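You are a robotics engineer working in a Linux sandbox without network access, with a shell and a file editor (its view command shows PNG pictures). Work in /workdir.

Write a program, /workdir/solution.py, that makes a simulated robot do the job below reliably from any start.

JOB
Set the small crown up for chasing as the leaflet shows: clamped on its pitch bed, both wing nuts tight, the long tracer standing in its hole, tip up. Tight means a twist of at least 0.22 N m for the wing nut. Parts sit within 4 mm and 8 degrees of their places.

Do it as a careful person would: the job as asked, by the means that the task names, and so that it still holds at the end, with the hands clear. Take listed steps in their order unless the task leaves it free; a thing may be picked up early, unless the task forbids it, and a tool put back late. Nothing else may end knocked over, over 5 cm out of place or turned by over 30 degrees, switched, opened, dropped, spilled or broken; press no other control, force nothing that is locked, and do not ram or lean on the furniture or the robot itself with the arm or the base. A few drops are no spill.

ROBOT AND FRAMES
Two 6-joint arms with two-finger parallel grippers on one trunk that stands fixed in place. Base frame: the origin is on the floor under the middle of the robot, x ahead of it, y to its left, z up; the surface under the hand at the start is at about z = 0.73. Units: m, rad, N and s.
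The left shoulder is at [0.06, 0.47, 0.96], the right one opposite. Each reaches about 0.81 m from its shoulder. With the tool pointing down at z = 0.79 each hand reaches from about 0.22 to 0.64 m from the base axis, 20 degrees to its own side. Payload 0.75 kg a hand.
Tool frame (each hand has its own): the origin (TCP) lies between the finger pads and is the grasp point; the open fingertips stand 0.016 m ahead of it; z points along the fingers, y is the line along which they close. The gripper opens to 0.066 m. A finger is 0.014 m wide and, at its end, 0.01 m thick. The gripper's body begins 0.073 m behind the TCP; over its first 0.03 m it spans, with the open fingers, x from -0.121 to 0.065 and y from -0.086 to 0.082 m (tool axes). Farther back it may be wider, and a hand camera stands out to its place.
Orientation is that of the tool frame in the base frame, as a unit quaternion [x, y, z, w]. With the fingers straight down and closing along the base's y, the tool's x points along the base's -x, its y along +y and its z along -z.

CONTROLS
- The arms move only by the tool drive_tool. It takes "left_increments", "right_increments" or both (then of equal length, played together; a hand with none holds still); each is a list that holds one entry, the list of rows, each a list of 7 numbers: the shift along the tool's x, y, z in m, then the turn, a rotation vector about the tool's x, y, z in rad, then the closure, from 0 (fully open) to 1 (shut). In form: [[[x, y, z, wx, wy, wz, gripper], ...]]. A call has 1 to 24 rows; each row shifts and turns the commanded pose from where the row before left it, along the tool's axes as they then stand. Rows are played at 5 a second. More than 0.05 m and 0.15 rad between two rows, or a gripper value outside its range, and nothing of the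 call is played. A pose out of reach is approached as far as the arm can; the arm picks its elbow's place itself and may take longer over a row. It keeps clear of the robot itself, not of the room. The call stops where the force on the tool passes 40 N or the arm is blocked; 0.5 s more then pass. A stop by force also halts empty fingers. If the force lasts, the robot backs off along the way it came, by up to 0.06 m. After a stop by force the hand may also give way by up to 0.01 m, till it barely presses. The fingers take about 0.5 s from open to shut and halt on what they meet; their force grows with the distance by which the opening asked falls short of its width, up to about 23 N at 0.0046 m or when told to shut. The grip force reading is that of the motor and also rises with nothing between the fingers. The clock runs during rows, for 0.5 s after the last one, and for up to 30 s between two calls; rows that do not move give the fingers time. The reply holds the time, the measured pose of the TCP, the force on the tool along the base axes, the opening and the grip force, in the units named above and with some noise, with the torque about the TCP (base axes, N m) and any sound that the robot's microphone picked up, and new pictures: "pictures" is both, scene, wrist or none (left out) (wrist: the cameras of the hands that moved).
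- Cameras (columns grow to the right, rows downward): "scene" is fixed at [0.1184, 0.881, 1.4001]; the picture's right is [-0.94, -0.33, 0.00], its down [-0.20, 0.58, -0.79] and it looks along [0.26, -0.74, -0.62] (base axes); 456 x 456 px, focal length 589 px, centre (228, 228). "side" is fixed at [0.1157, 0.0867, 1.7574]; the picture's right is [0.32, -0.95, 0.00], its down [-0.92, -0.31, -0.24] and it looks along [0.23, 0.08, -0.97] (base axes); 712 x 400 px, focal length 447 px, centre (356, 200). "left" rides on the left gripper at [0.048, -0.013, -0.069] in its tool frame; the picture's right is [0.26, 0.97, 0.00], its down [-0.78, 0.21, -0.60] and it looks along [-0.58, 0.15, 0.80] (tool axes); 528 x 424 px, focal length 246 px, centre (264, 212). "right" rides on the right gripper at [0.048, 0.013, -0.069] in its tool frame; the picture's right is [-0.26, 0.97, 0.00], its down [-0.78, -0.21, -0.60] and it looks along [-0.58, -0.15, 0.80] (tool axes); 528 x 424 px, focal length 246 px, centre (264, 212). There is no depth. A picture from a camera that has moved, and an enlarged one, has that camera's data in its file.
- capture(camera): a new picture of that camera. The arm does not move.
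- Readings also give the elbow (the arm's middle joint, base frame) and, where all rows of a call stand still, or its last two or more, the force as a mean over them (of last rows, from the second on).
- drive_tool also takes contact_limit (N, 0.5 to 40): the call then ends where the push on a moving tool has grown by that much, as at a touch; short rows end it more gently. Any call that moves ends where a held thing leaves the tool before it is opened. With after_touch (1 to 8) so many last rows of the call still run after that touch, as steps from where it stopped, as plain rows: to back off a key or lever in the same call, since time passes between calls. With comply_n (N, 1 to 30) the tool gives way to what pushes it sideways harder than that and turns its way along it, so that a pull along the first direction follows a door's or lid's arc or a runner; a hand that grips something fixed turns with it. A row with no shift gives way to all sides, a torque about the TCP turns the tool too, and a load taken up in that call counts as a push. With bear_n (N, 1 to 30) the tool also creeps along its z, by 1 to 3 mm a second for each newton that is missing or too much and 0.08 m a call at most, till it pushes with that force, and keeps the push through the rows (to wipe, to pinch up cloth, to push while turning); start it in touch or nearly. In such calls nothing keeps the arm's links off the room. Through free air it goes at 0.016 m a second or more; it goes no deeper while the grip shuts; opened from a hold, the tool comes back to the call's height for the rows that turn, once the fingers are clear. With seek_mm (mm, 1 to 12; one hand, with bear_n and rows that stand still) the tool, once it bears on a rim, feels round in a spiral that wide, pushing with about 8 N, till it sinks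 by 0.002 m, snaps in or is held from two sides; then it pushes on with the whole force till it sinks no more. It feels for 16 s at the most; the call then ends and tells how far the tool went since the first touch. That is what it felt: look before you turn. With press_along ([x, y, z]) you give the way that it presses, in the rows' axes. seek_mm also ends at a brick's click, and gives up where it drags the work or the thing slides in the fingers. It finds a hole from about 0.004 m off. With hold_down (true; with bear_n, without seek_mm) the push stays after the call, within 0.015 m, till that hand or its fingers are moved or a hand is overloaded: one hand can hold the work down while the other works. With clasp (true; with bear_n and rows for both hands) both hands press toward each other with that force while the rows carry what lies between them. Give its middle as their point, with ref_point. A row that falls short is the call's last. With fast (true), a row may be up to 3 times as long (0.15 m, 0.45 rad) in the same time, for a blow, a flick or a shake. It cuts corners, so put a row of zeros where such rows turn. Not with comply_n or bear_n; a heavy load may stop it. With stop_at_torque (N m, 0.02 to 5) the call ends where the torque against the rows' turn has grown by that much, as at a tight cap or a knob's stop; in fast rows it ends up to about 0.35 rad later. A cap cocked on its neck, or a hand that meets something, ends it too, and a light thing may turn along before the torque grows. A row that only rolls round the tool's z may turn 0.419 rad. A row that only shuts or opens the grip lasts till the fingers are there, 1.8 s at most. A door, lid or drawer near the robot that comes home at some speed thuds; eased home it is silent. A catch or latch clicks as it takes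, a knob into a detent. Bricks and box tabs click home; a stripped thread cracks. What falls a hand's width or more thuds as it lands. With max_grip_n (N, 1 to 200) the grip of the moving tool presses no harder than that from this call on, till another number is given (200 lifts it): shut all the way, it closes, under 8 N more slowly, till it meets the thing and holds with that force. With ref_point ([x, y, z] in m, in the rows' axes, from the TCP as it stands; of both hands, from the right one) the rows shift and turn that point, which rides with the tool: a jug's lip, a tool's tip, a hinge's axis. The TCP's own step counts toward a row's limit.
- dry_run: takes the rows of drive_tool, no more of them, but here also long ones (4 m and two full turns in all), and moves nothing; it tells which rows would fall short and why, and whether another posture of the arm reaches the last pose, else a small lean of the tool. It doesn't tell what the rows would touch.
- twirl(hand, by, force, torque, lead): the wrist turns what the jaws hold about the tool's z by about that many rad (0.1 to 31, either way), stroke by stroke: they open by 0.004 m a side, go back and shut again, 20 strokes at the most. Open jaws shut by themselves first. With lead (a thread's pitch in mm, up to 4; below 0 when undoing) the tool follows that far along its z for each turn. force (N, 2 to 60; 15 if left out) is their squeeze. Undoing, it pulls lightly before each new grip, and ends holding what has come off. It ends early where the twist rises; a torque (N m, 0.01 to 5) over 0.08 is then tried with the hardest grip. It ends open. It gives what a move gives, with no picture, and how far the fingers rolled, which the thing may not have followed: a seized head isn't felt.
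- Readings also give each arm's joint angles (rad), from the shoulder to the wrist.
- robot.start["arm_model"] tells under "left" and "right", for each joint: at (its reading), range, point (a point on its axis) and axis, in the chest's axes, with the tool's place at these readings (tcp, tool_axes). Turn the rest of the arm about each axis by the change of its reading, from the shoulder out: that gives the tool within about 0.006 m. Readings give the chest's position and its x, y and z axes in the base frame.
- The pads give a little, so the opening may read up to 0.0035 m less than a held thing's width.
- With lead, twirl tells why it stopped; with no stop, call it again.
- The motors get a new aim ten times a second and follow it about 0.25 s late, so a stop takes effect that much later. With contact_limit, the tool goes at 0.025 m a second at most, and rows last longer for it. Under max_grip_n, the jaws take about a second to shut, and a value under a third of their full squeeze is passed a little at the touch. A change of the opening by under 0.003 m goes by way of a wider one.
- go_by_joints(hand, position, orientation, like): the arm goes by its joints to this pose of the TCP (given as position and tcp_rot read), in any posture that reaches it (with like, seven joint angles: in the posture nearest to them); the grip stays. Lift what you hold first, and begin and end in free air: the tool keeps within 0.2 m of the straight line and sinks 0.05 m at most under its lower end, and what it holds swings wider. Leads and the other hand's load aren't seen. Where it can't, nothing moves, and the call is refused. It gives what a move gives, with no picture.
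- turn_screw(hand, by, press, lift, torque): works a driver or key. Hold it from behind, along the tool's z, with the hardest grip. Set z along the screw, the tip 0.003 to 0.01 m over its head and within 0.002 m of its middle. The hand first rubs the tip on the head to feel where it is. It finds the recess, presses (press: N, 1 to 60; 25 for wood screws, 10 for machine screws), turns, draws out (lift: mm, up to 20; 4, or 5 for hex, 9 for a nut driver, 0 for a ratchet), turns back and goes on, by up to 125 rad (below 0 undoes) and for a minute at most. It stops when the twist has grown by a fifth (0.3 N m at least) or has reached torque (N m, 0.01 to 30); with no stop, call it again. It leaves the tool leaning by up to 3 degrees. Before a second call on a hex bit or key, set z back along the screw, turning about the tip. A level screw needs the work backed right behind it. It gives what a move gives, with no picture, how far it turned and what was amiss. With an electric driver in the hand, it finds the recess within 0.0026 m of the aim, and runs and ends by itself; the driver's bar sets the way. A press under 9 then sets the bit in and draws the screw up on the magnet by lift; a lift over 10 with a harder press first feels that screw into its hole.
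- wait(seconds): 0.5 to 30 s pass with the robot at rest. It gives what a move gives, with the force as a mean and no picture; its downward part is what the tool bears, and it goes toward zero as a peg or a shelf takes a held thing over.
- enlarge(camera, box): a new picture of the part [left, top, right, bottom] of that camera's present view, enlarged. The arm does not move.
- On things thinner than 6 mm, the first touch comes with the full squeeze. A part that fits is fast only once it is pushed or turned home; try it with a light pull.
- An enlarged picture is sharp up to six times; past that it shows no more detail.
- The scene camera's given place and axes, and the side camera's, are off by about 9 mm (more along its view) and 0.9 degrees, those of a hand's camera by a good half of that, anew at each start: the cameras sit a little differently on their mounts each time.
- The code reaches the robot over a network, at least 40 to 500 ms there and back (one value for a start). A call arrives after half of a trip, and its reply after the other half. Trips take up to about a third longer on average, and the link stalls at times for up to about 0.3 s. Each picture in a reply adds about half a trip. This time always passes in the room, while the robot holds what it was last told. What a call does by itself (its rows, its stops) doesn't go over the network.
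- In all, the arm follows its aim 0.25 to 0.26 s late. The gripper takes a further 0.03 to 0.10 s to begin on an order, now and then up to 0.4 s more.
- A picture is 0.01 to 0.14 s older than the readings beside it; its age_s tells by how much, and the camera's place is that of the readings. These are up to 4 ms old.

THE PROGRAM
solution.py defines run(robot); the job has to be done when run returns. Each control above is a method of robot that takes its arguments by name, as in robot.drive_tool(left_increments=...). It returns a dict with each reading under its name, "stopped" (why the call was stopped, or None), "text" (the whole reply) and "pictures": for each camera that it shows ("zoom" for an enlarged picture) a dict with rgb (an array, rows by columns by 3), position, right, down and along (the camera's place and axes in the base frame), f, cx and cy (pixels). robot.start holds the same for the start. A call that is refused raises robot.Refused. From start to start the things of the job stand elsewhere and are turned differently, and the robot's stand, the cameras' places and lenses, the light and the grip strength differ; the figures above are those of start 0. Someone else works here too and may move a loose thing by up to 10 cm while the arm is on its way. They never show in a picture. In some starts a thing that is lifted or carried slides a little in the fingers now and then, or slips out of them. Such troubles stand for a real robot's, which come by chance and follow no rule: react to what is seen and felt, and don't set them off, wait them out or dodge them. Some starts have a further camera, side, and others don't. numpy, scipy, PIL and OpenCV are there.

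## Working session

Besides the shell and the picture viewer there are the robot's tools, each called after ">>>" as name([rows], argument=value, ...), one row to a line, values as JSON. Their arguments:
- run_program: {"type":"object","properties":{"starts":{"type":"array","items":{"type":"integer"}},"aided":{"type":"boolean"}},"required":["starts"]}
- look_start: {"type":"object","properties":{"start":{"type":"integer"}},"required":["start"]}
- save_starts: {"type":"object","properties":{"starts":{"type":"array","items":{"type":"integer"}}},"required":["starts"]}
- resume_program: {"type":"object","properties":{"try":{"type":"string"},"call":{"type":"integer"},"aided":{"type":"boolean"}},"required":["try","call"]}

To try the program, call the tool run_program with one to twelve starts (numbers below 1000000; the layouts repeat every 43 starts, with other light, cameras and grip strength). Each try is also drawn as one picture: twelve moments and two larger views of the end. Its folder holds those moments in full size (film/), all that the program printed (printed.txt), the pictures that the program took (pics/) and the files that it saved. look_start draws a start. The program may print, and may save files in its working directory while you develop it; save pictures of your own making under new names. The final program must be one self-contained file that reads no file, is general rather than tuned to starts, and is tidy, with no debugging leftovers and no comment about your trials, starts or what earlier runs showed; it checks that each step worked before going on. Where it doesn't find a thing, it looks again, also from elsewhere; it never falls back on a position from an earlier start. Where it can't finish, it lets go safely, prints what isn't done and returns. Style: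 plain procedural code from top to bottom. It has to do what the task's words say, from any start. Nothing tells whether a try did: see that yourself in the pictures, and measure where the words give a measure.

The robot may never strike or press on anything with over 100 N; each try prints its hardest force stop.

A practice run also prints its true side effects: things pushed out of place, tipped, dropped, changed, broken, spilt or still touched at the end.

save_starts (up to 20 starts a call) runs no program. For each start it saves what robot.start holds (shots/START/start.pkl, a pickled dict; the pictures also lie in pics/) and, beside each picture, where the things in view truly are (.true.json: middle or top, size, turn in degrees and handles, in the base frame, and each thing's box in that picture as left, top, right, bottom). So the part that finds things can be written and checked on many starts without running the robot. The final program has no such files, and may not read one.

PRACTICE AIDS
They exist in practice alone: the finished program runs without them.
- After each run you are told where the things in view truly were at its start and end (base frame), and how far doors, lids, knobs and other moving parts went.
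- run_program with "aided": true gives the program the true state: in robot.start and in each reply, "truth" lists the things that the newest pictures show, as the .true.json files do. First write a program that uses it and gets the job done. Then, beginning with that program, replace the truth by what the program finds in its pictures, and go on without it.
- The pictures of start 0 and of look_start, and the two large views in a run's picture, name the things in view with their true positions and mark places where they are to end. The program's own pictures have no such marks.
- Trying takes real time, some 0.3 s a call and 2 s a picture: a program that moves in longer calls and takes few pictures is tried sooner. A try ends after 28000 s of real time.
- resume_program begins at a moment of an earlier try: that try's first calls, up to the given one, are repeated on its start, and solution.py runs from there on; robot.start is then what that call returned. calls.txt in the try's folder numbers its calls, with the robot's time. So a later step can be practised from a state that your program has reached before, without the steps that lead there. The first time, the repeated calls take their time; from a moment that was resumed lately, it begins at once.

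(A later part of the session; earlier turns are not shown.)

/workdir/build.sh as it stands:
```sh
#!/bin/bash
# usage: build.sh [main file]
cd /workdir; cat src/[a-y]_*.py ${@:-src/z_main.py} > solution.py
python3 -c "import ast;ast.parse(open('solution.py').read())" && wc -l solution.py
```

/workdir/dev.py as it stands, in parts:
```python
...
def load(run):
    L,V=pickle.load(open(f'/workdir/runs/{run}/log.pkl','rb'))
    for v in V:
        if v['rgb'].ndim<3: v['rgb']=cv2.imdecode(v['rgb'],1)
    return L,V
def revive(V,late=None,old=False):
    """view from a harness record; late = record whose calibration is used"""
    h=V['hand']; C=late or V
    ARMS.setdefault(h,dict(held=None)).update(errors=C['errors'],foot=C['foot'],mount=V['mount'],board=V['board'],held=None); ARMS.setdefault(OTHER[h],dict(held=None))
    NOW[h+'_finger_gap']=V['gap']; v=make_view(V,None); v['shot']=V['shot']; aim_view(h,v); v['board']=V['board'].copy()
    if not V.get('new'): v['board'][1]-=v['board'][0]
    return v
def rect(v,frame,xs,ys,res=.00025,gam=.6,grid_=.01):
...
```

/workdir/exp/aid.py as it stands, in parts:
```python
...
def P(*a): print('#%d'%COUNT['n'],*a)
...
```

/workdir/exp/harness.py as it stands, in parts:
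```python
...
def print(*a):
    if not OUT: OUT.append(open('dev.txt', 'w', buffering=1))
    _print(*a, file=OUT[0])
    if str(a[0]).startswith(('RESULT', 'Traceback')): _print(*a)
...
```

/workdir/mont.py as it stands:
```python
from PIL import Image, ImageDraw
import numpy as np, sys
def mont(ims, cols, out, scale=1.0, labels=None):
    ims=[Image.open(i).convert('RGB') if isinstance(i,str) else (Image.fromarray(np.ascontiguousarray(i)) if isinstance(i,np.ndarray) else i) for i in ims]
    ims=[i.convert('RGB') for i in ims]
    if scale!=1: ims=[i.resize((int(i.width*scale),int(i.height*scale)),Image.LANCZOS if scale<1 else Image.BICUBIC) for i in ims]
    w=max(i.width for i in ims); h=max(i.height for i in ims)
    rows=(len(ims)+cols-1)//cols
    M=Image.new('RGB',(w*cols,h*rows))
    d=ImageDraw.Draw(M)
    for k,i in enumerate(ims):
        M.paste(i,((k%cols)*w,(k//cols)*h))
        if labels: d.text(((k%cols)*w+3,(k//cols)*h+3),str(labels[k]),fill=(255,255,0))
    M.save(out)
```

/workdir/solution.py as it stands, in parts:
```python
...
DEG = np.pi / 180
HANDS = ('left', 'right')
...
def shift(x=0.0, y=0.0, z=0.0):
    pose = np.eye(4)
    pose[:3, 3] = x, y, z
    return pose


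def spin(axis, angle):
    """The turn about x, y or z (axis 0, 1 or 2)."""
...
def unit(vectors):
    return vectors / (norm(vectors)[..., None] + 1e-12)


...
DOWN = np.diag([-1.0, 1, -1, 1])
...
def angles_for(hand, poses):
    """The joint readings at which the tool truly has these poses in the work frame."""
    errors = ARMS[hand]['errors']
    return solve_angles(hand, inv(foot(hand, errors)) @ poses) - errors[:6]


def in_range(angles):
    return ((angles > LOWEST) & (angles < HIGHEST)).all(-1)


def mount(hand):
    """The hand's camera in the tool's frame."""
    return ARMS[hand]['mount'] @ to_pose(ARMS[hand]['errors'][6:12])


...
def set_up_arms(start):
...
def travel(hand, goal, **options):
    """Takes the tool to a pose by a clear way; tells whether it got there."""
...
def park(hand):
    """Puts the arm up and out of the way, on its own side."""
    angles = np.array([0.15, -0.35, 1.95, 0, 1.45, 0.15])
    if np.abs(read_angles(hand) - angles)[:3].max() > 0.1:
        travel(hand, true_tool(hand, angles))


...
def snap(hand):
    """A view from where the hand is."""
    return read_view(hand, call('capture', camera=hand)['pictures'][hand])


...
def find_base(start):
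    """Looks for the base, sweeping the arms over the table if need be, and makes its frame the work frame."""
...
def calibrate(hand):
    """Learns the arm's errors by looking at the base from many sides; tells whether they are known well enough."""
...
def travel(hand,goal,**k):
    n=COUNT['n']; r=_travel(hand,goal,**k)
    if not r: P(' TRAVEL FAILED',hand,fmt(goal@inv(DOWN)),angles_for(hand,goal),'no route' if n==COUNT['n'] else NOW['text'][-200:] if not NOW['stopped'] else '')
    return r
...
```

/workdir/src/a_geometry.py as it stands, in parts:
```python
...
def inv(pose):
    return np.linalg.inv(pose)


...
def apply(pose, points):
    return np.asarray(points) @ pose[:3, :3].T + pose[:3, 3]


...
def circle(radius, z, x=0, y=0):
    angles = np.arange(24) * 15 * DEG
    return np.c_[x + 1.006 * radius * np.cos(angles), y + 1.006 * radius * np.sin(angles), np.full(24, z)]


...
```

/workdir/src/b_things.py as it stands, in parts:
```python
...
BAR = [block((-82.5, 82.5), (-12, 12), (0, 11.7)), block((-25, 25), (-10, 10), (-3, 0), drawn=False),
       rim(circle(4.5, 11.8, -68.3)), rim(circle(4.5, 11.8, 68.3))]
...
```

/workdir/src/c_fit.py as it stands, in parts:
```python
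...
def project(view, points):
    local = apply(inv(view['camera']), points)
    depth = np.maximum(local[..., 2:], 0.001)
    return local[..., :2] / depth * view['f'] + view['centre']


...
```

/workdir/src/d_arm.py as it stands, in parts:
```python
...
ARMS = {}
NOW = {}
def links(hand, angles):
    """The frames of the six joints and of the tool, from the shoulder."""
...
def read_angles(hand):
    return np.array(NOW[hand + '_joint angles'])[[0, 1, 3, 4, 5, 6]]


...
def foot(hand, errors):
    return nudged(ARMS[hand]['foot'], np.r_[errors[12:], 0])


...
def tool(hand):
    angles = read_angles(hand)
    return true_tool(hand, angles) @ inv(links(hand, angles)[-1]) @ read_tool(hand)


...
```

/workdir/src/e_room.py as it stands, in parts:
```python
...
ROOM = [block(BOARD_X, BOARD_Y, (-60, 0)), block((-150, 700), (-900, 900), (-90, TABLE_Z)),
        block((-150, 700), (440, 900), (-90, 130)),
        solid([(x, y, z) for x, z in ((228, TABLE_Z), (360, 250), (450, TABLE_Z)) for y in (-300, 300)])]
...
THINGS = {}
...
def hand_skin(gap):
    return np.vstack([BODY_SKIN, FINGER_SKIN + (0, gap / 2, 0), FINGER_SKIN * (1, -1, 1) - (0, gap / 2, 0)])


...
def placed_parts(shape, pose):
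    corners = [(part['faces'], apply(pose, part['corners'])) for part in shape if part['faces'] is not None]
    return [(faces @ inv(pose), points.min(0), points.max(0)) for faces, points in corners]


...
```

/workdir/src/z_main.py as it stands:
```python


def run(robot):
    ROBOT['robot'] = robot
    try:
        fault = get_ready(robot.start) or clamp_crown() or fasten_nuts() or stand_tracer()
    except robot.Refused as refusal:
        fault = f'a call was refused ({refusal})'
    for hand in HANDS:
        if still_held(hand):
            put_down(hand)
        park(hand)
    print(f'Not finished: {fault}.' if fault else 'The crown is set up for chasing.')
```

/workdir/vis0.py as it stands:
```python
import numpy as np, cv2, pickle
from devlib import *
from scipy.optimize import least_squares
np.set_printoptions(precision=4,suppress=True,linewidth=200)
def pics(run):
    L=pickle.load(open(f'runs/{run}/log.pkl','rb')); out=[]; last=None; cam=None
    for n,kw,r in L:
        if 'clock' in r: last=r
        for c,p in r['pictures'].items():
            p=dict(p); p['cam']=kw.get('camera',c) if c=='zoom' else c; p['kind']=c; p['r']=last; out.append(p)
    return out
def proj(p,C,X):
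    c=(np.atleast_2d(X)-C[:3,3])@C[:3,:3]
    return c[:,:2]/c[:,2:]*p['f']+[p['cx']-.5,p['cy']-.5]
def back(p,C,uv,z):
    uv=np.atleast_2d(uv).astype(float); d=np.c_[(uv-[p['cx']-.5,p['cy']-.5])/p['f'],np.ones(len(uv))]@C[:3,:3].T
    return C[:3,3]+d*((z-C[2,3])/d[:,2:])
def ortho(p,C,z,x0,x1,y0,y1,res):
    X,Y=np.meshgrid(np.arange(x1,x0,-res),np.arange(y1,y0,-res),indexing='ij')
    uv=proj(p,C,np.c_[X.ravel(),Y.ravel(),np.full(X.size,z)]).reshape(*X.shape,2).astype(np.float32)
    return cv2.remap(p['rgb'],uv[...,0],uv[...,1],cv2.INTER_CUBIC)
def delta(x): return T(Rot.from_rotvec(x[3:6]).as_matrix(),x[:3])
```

View /workdir/pics/m.png

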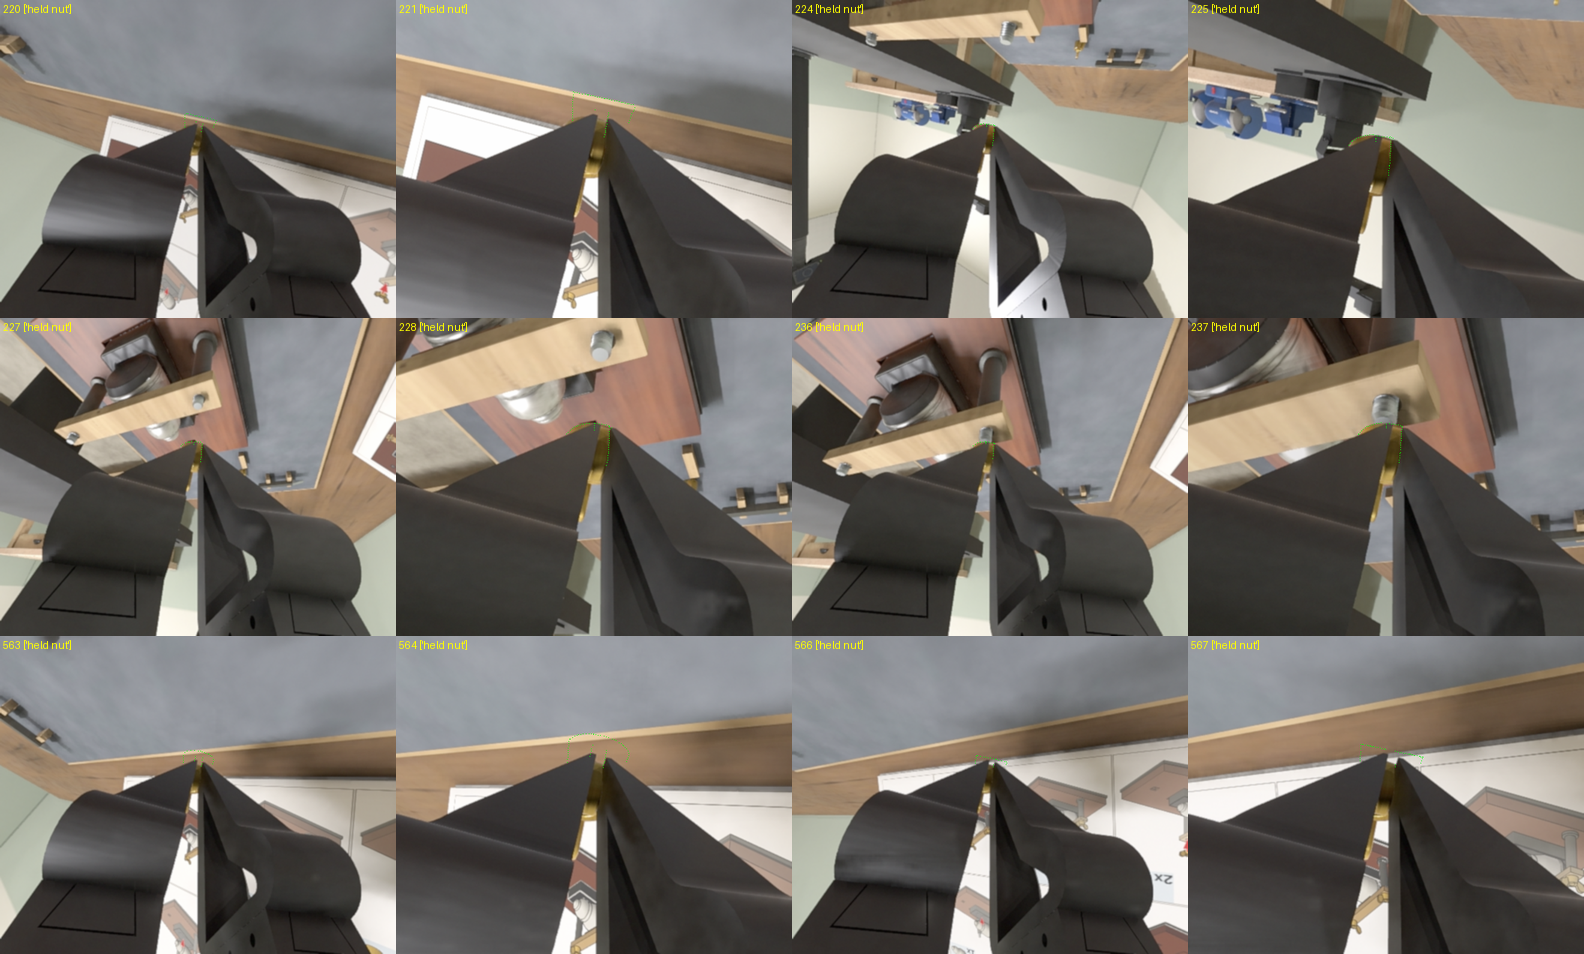

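View /workdir/runs/036_start6/film.png

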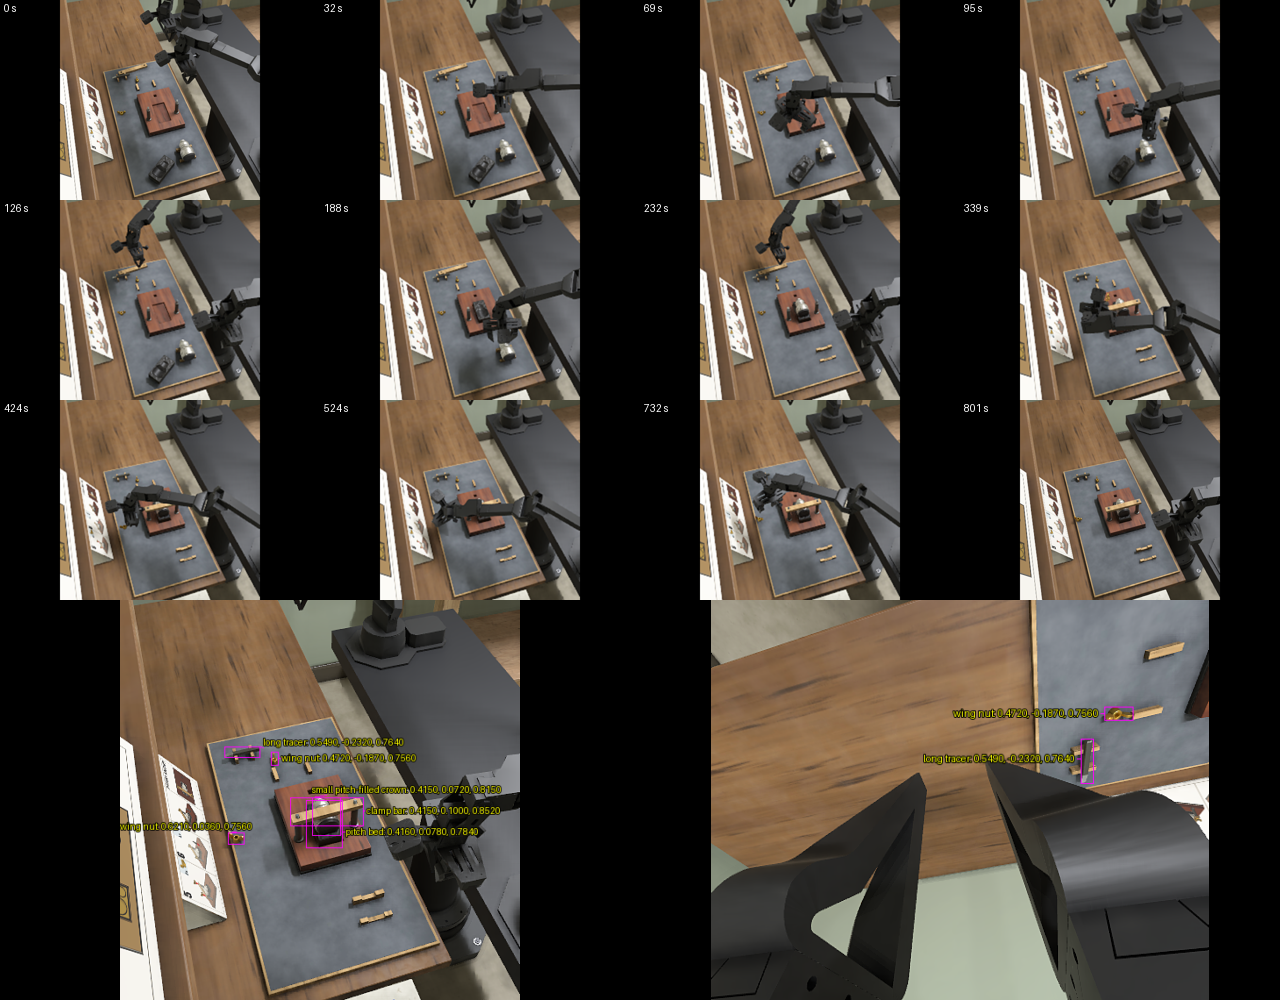

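```bash
cd /workdir; cat > an45.py <<'E'
from dev import *
L,V=load('036_start6')
ck=pickle.load(open('runs/036_start6/ck_nut.pkl','rb')); ARMS.update(ck[0]); THINGS.update(ck[1])
for n in (405,406,407,420,421,422,433,450,488,499,515,546):
    NOW.update(L[n-1][2]); h='left'
    T=tool(h); q=read_angles(h); fr=[foot(h,ARMS[h]['errors'])@f for f in links(h,q+ARMS[h]['errors'][:6])]
    pts=hand_skin(.034); P=apply(T,pts)
    parts=placed_parts(BAR,THINGS['bar']['pose'])+placed_parts(ROOM[4:],np.eye(4))
    d=np.min([(P@f[:,:3].T+f[:,3]).max(1) for f,_,_ in parts],0)
    print(n,'q',q.round(2),'F',NOW['left_force'],'T',NOW['left_torque'],'clear %.1f'%(d.min()*1e3),(pts[d.argmin()]*1e3).round(),'stud in tool',(apply(inv(T),(.068,.046,.124))*1e3).round(),'barcorner',(apply(inv(T),(.0825,.058,.115))*1e3).round(),'wrist',(fr[4][:3,3]*1e3).round(), 'stud in forearm',(apply(inv(fr[3]),(.068,.046,.124))*1e3).round())
E
python3 an45.py; ls runs/036_start6/film
```

```text
405 q [ 0.59  1.1   0.85  0.53  0.57 -0.76] F [1.6, -4.1, 11.8] T [1.17, 1.94, 0.87] clear 6.9 [  25.  -75. -105.] stud in tool [  31.  -78. -135.] barcorner [  39.  -59. -130.] wrist [122. 107. 192.] stud in forearm [100. -32.  14.]
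406 q [ 0.59  1.1   0.85  0.53  0.57 -0.76] F [5.0, -7.0, 14.0] T [1.27, 2.2, 0.7] clear 6.6 [  25.  -75. -105.] stud in tool [  31.  -78. -135.] barcorner [  39.  -59. -130.] wrist [122. 107. 192.] stud in forearm [100. -32.  14.]
407 q [ 0.59  1.1   0.85  0.52  0.58 -0.75] F [20.7, -18.2, 2.1] T [1.2, 1.62, 1.13] clear 6.7 [  25.  -75. -105.] stud in tool [  31.  -78. -134.] barcorner [  39.  -59. -129.] wrist [122. 107. 192.] stud in forearm [100. -33.  14.]
420 q [ 0.58  1.09  0.87  0.58  0.54 -0.8 ] F [1.1, -3.4, 11.2] T [1.04, 1.8, 0.8] clear 6.0 [  25.  -75. -105.] stud in tool [  30.  -78. -134.] barcorner [  38.  -59. -130.] wrist [120. 109. 190.] stud in forearm [100. -30.  16.]
421 q [ 0.58  1.09  0.87  0.57  0.55 -0.81] F [1.6, -4.1, 13.5] T [1.09, 1.95, 0.8] clear 5.9 [  25.  -75. -105.] stud in tool [  30.  -78. -134.] barcorner [  38.  -60. -129.] wrist [121. 109. 191.] stud in forearm [101. -29.  16.]
422 q [ 0.58  1.09  0.86  0.56  0.56 -0.8 ] F [11.5, -9.3, 9.4] T [1.2, 2.0, 0.7] clear 5.8 [  25.  -75. -105.] stud in tool [  30.  -79. -134.] barcorner [  38.  -60. -129.] wrist [121. 108. 191.] stud in forearm [100. -30.  16.]
433 q [ 0.58  1.09  0.87  0.6   0.54 -0.82] F [13.5, -9.6, 4.5] T [0.86, 1.44, 0.56] clear 6.2 [  25.  -75. -105.] stud in tool [  29.  -79. -136.] barcorner [  37.  -60. -131.] wrist [122. 111. 189.] stud in forearm [101. -30.  15.]
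450 q [ 0.58  1.09  0.86  0.54  0.57 -0.78] F [20.4, -14.5, 2.7] T [0.93, 1.39, 0.68] clear 4.7 [  25.  -75. -105.] stud in tool [  30.  -78. -133.] barcorner [  38.  -59. -128.] wrist [122. 108. 193.] stud in forearm [101. -32.  16.]
488 q [ 0.58  1.08  0.9   0.61  0.52 -0.83] F [3.8, -5.2, 9.7] T [1.04, 1.76, 0.76] clear 6.0 [  25.  -75. -105.] stud in tool [  29.  -78. -134.] barcorner [  37.  -59. -129.] wrist [119. 111. 189.] stud in forearm [100. -28.  19.]
499 q [ 0.59  1.08  0.88  0.57  0.52 -0.8 ] F [-6.3, 2.5, 10.9] T [0.73, 1.17, 0.48] clear 7.5 [  25.  -75. -105.] stud in tool [  29.  -76. -136.] barcorner [  37.  -58. -131.] wrist [118. 108. 189.] stud in forearm [ 97. -30.  18.]
515 q [ 0.59  1.09  0.86  0.52  0.56 -0.75] F [19.0, -15.7, 3.3] T [0.94, 1.51, 0.68] clear 6.1 [  25.  -75. -105.] stud in tool [  29.  -77. -135.] barcorner [  37.  -58. -130.] wrist [121. 107. 192.] stud in forearm [ 98. -34.  16.]
546 q [ 0.59  1.1   0.85  0.53  0.56 -0.77] F [16.0, -12.5, 6.5] T [0.88, 1.57, 0.56] clear 6.1 [  25.  -75. -105.] stud in tool [  29.  -78. -136.] barcorner [  37.  -59. -131.] wrist [121. 106. 190.] stud in forearm [ 98. -32.  14.]
00_0s.png
01_32s.png
02_69s.png
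03_95s.png
04_126s.png
05_188s.png
06_232s.png
07_339s.png
08_424s.png
09_524s.png
10_732s.png
11_801s.png
```

```bash
cd /workdir; cp solution.py /tmp/sol_full.py; cat > exp/e40.py <<'E'
def main(robot):
    set_up_arms(robot.start); find_base(robot.start)
    for h in HANDS: calibrate(h)
    park('left'); park('right')
    # left hand upright at a place high over the board, right hand looks level at it
    P0=np.array([-0.02,0.10,0.22])
    for yaw in (0,90,180,-90):
        g=shift(*P0)@spin(2,yaw*DEG)@DOWN
        print('left',travel('left',g))
        for hgt,dist in ((0.12,0.24),):
            tgt=P0+(0,0,hgt)
            for rollz in (0,180):
                eye=tgt+(0,-dist,0.0)
                z=unit(tgt-eye); x=unit(np.cross(z,(0,0,1.)))*(1 if rollz==0 else -1); y=np.cross(z,x)
                C=np.eye(4); C[:3,:3]=np.c_[x,y,z]; C[:3,3]=eye
                C=C@spin(0,-20*DEG)
                T=C@inv(mount('right')); a=angles_for('right',T)
                print(yaw,rollz,a,in_range(a))
                if in_range(a) and travel('right',T):
                    snap('right'); VIEWS[-1]['other']=tool('left'); break
E
./build.sh exp/harness.py exp/e40.py
```

```text
1807 solution.py
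```

>>> run_program(starts=[2], aided=true)

```text
start 2: the program ran to its end; ended at 95 s after 46 calls; force stops 0; side effects: none; picture: runs/037_start2/film.png
truly, at the start (base frame, m): pitch bed middle [0.465, 0.329, 0.76], turned 17.0 degrees; small pitch-filled crown middle [0.327, 0.247, 0.78], turned 0.0 degrees; clamp bar middle [0.526, -0.065, 0.752], turned -16.0 degrees; long tracer middle [0.5, -0.283, 0.764], turned -90.0 degrees; wing nut middle [0.323, -0.293, 0.756], turned 126.0 degrees; wing nut middle [0.41, -0.28, 0.756], turned 30.0 degrees; chasing clamp middle [0.367, 0.002, 0.807], turned -90.0 degrees; grey work board middle [0.402, 0.002, 0.747], turned -90.0 degrees; blue name plate middle [0.367, 0.505, 0.766], turned -90.0 degrees; red name plate middle [0.415, 0.505, 0.766], turned -90.0 degrees; yellow name plate middle [0.463, 0.505, 0.766], turned -90.0 degrees; plate block middle [0.415, 0.505, 0.74], turned -90.0 degrees; leaflet middle [0.721, 0.016, 0.863], turned -90.0 degrees
truly, at the end (base frame, m): pitch bed middle [0.465, 0.329, 0.76], turned 17.0 degrees; small pitch-filled crown middle [0.327, 0.247, 0.78], turned 0.0 degrees; clamp bar middle [0.526, -0.065, 0.752], turned -16.0 degrees; long tracer middle [0.5, -0.283, 0.764], turned -90.0 degrees; wing nut middle [0.323, -0.293, 0.756], turned 126.0 degrees; wing nut middle [0.41, -0.28, 0.756], turned 30.0 degrees; chasing clamp middle [0.367, 0.002, 0.807], turned -90.0 degrees; grey work board middle [0.402, 0.002, 0.747], turned -90.0 degrees; leaflet middle [0.721, 0.016, 0.863], turned -90.0 degrees; blue name plate middle [0.367, 0.505, 0.766], turned -90.0 degrees
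```

```bash
cd /workdir; cat runs/037_start2/dev.txt; cat > an46.py <<'E'
from dev import *
L,V=load(sys.argv[1]); ims=[]
for v in V:
    if 'other' in v:
        w=revive(v); im=cv2.resize(np.clip(255*(w['rgb']/255)**.6,0,255).astype(np.uint8),None,fx=1.5,fy=1.5)
        for u,t in (project(w,apply(v['other'],hand_skin(.066)))*1.5).astype(int): cv2.circle(im,(u,t),1,(0,255,0),-1)
        ims.append(im)
print(len(ims)); mont(ims,2,'pics/m.png',1)
E
python3 an46.py 037_start2
```

```text
left True
0 0 [0.66 0.35 2.06 2.3  1.37 0.3 ] True
left True
90 0 [0.66 0.35 2.06 2.3  1.37 0.3 ] True
left True
180 0 [0.66 0.35 2.06 2.3  1.37 0.3 ] True
left True
-90 0 [0.66 0.35 2.06 2.3  1.37 0.3 ] True
4
```

View /workdir/pics/m.png

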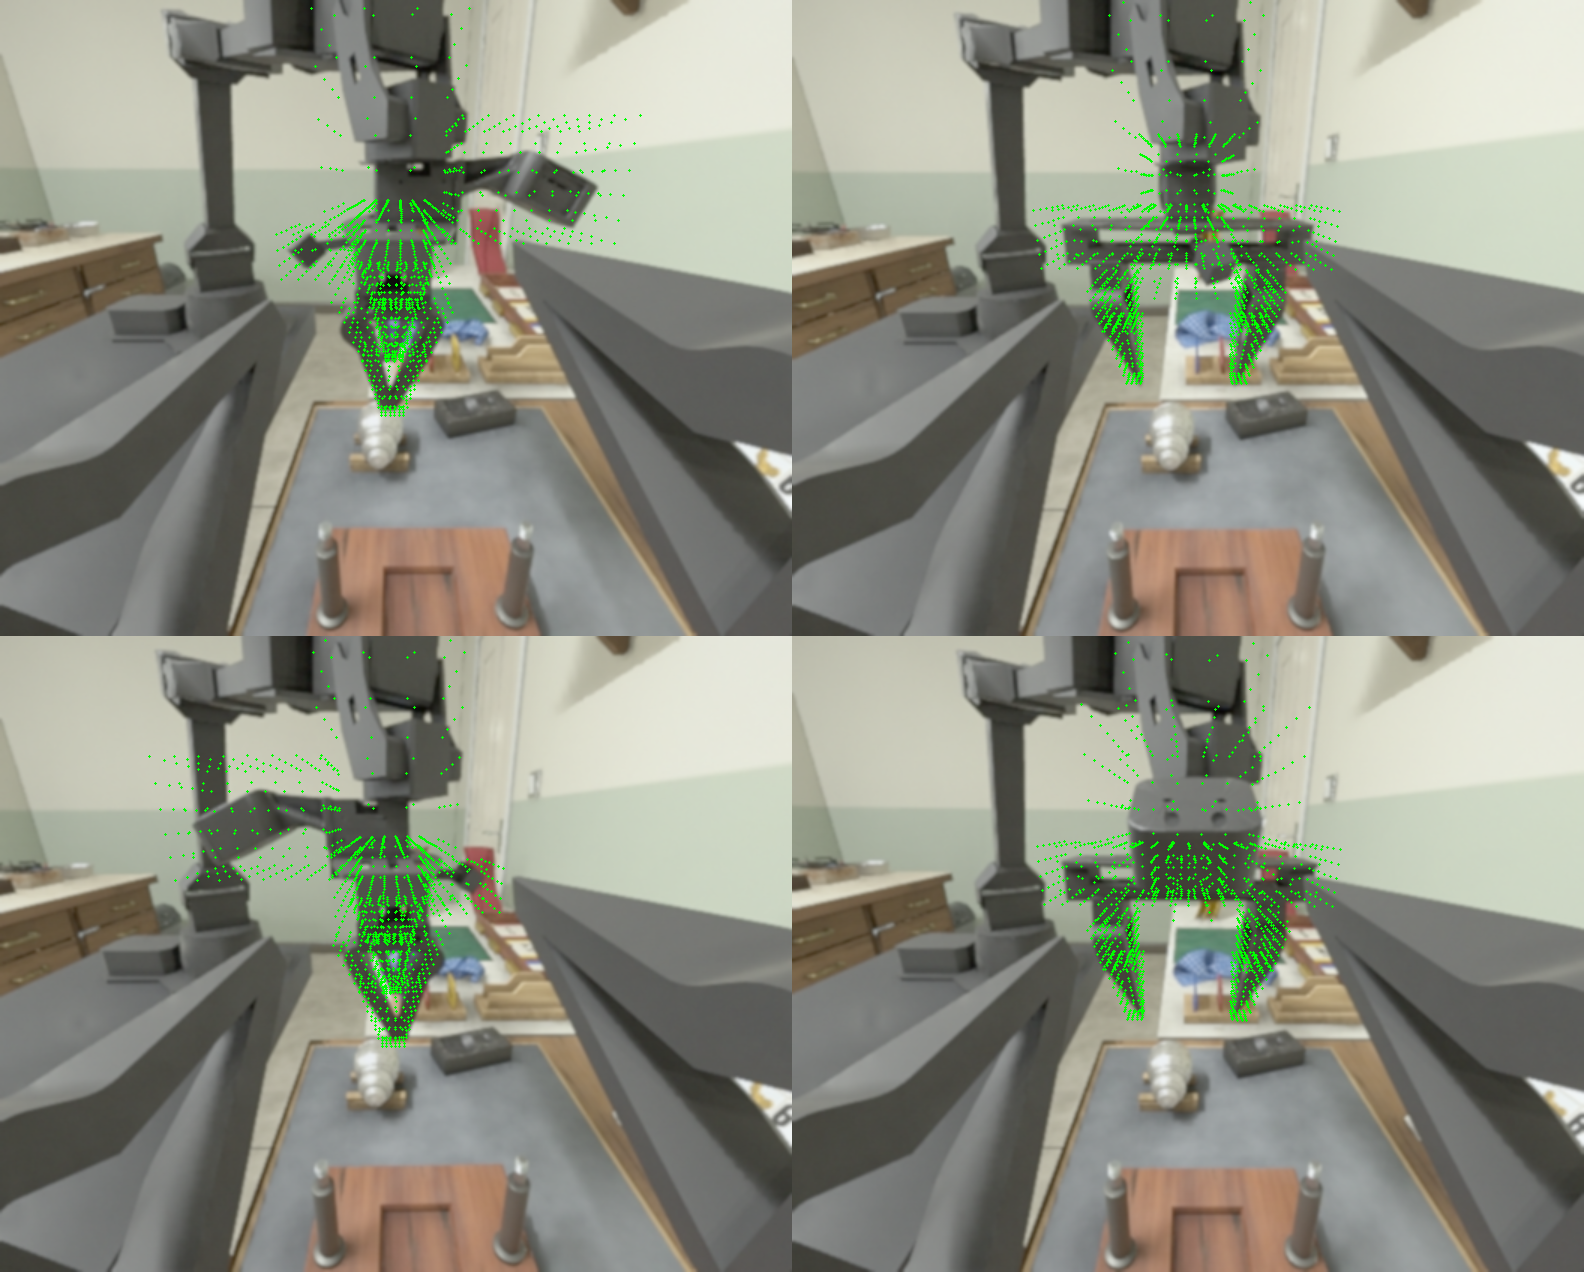

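```bash
cd /workdir; cat > an47.py <<'E'
from dev import *
L,V=load('037_start2'); ims=[]
vs=[v for v in V if 'other' in v]
for k,v in enumerate(vs):
    w=revive(v); T=v['other']; eye=apply(inv(T),w['camera'][:3,3]); print(eye*1e3)
    if abs(eye[1])>abs(eye[0]):  # looking along y: plane y=+-.08, axes z (rows), x (cols)
        F=np.eye(4); F[:3,:3]=np.array([[0,0,1],[1,0,0],[0,1,0]]).T; F[:3,3]=(0,np.sign(eye[1])*.078,0)
    else:
        F=np.eye(4); F[:3,:3]=np.array([[0,0,1],[0,1,0],[-1,0,0]]).T; F[:3,3]=(np.sign(eye[0])*.025,0,0)
    ims.append(rect(w,T@F,(-.17,-.03),(-.1,.1),res=.00027,gam=.5))
mont(ims,2,'pics/m.png',1)
E
python3 an47.py
```

```text
[  -3.726 -235.223 -120.724]
[ 239.997   -1.183 -121.019]
[  -1.539  242.375 -120.219]
[-241.756   -2.883 -119.801]
```

View /workdir/pics/m.png

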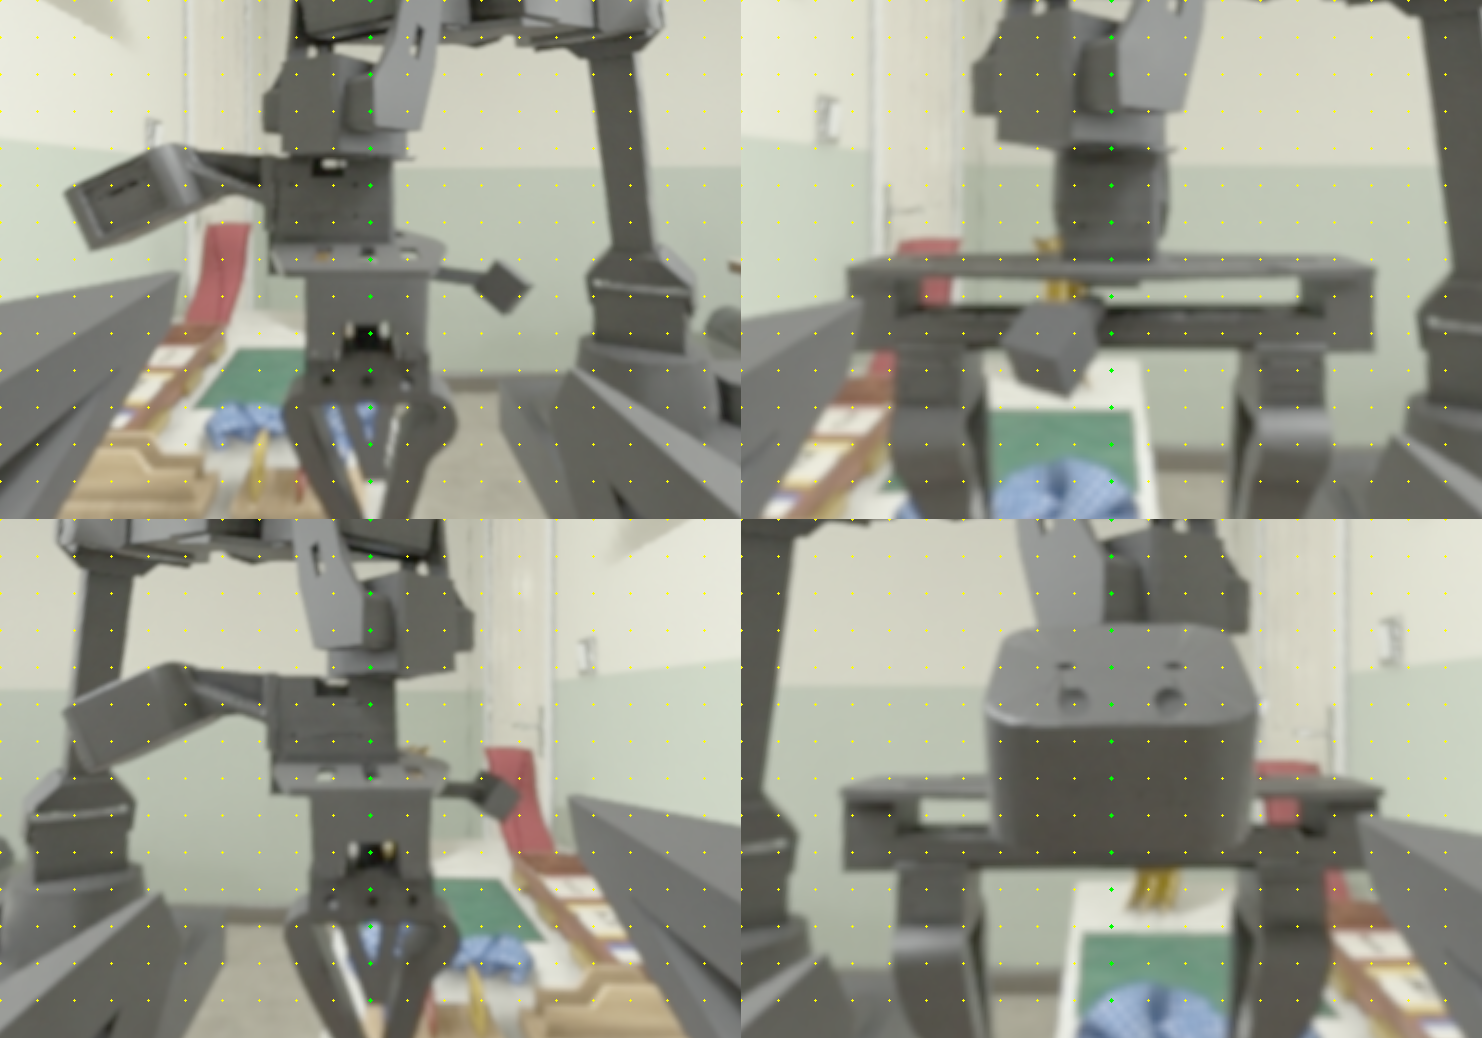

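```bash
cd /workdir; cat > an45.py <<'E'
from dev import *
L,V=load('036_start6')
ck=pickle.load(open('runs/036_start6/ck_nut.pkl','rb')); ARMS.update(ck[0]); THINGS.update(ck[1])
h='left'
for n in list(range(399,409))+list(range(440,452)):
    if 'left_force' not in L[n-1][2]: continue
    NOW.update(L[n-1][2]); q=read_angles(h); fr=links(h,q); tcp=fr[-1][:3,3]
    F=np.array(NOW['left_force']); T=np.array(NOW['left_torque'])
    ax=[fr[0][:3,2],fr[1][:3,1],fr[2][:3,1],fr[3][:3,2],fr[4][:3,1],fr[5][:3,2]]
    tau=[a@(T+np.cross(tcp-f[:3,3],F)) for a,f in zip(ax,fr)]
    tr=[t for t in L[n-1][2].get('truth',[]) if t['name'] in('chasing clamp','clamp bar')]
    print(n,L[n-1][0],(tool(h)[:3,3]*1e3).round(1),q.round(3),np.round(tau,2),[t['centre'] for t in tr])
for n,(c,a,r) in enumerate(L):
    tr=[t['centre'] for t in r.get('truth') or [] if t['name'] in('chasing clamp',)]
    if tr and tr!=globals().get('last'): print(n+1,tr); last=tr
E
python3 an45.py
```

```text
399 drive_tool [198.3 -11.4  51.8] [ 0.585  1.086  0.878  0.62   0.52  -0.829] [-1.05 -4.4  -0.72 -0.61  1.34 -0.5 ] [[0.417, 0.097, 0.854], [0.417, 0.052, 0.807]]
400 drive_tool [197.8 -10.5  49.8] [ 0.585  1.089  0.871  0.597  0.531 -0.815] [-1.27 -3.89 -1.65 -0.8   0.43 -0.72] [[0.417, 0.098, 0.856], [0.417, 0.052, 0.807]]
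401 drive_tool [197.   -9.4  48.8] [ 0.585  1.089  0.867  0.578  0.541 -0.796] [-0.76 -5.63 -3.11 -1.07 -0.13 -0.97] [[0.417, 0.098, 0.854], [0.417, 0.052, 0.807]]
402 drive_tool [196.5  -8.6  48.3] [ 0.585  1.089  0.864  0.559  0.55  -0.78 ] [-1.78 -4.6  -1.76 -1.04  0.64 -1.03] [[0.416, 0.098, 0.853], [0.417, 0.052, 0.807]]
403 drive_tool [195.7  -9.6  47.5] [ 0.585  1.094  0.853  0.559  0.564 -0.782] [-1.03 -6.9  -4.03 -1.29 -0.33 -1.09] [[0.416, 0.098, 0.853], [0.417, 0.052, 0.807]]
404 drive_tool [195.5  -9.8  47.5] [ 0.586  1.096  0.848  0.548  0.569 -0.78 ] [-1.47 -5.95 -2.9  -1.2   0.25 -1.15] [[0.416, 0.098, 0.853], [0.417, 0.052, 0.807]]
405 drive_tool [195.3  -8.6  46.7] [ 0.586  1.096  0.848  0.534  0.572 -0.761] [-0.69 -6.58 -3.41 -1.32  0.09 -1.33] [[0.416, 0.098, 0.853], [0.417, 0.052, 0.807]]
406 drive_tool [195.4  -8.5  46.7] [ 0.586  1.096  0.848  0.532  0.572 -0.761] [-0.99 -8.61 -5.16 -1.57 -0.43 -1.31] [[0.416, 0.098, 0.853], [0.417, 0.052, 0.807]]
407 drive_tool [194.8  -8.   46. ] [ 0.586  1.096  0.848  0.522  0.578 -0.75 ] [ 0.04 -4.22 -5.89 -1.32 -2.91 -1.33] [[0.416, 0.098, 0.853], [0.417, 0.052, 0.807]]
408 drive_tool [192.6  -1.4  81.4] [ 0.583  1.021  0.857  0.433  0.661 -0.682] [ 0.67  2.8   0.37  0.24 -0.63  0.05] [[0.416, 0.098, 0.852], [0.417, 0.052, 0.807]]
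441 drive_tool [197.6 -10.9  51.4] [ 0.583  1.084  0.878  0.623  0.525 -0.853] [-1.63 -3.25  0.32 -0.34  1.61 -0.25] [[0.416, 0.098, 0.86], [0.416, 0.053, 0.807]]
442 drive_tool [197.4  -9.4  49.6] [ 0.583  1.086  0.878  0.6    0.529 -0.822] [-0.97 -3.38 -0.17 -0.47  1.28 -0.46] [[0.416, 0.098, 0.861], [0.416, 0.053, 0.807]]
443 drive_tool [196.7  -9.3  48.7] [ 0.583  1.089  0.869  0.59   0.543 -0.815] [-0.7  -3.03 -0.69 -0.62  0.83 -0.65] [[0.416, 0.098, 0.861], [0.416, 0.053, 0.807]]
444 drive_tool [195.2  -9.   48.5] [ 0.583  1.089  0.866  0.585  0.557 -0.812] [-0.48 -4.1  -1.13 -0.73  0.86 -0.77] [[0.416, 0.099, 0.857], [0.416, 0.053, 0.807]]
445 drive_tool [195.3  -8.5  47.8] [ 0.583  1.089  0.866  0.572  0.559 -0.796] [-0.06 -5.78 -2.32 -0.92  0.62 -0.89] [[0.416, 0.099, 0.857], [0.416, 0.053, 0.807]]
446 drive_tool [195.7  -8.6  47.7] [ 0.583  1.089  0.864  0.571  0.557 -0.794] [ 0.02 -5.67 -2.98 -1.01  0.04 -0.88] [[0.416, 0.099, 0.859], [0.416, 0.053, 0.807]]
447 drive_tool [195.5  -8.5  47.3] [ 0.583  1.093  0.859  0.559  0.562 -0.789] [ 0.07 -6.04 -2.36 -0.98  0.63 -1.01] [[0.416, 0.098, 0.86], [0.416, 0.053, 0.807]]
448 drive_tool [195.5  -8.5  47.3] [ 0.583  1.093  0.859  0.559  0.562 -0.789] [-0.16 -6.9  -3.3  -1.24  0.31 -1.14] [[0.416, 0.099, 0.86], [0.416, 0.053, 0.807]]
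449 drive_tool [195.9  -8.6  47.1] [ 0.585  1.094  0.857  0.559  0.562 -0.789] [-1.16 -8.71 -4.16 -1.41  0.51 -1.12] [[0.416, 0.098, 0.862], [0.416, 0.053, 0.807]]
450 drive_tool [194.1  -7.2  47.7] [ 0.585  1.086  0.862  0.539  0.571 -0.778] [ 1.5  -4.51 -5.88 -0.97 -2.92 -0.96] [[0.415, 0.099, 0.854], [0.416, 0.053, 0.807]]
451 drive_tool [188.8  -3.4  80.2] [ 0.586  1.016  0.873  0.457  0.658 -0.717] [0.24 2.88 1.37 0.21 0.07 0.01] [[0.416, 0.099, 0.852], [0.416, 0.053, 0.807]]
1 [[0.417, 0.052, 0.807]]
421 [[0.416, 0.053, 0.807]]
530 [[0.416, 0.054, 0.807]]
541 [[0.415, 0.054, 0.807]]
```

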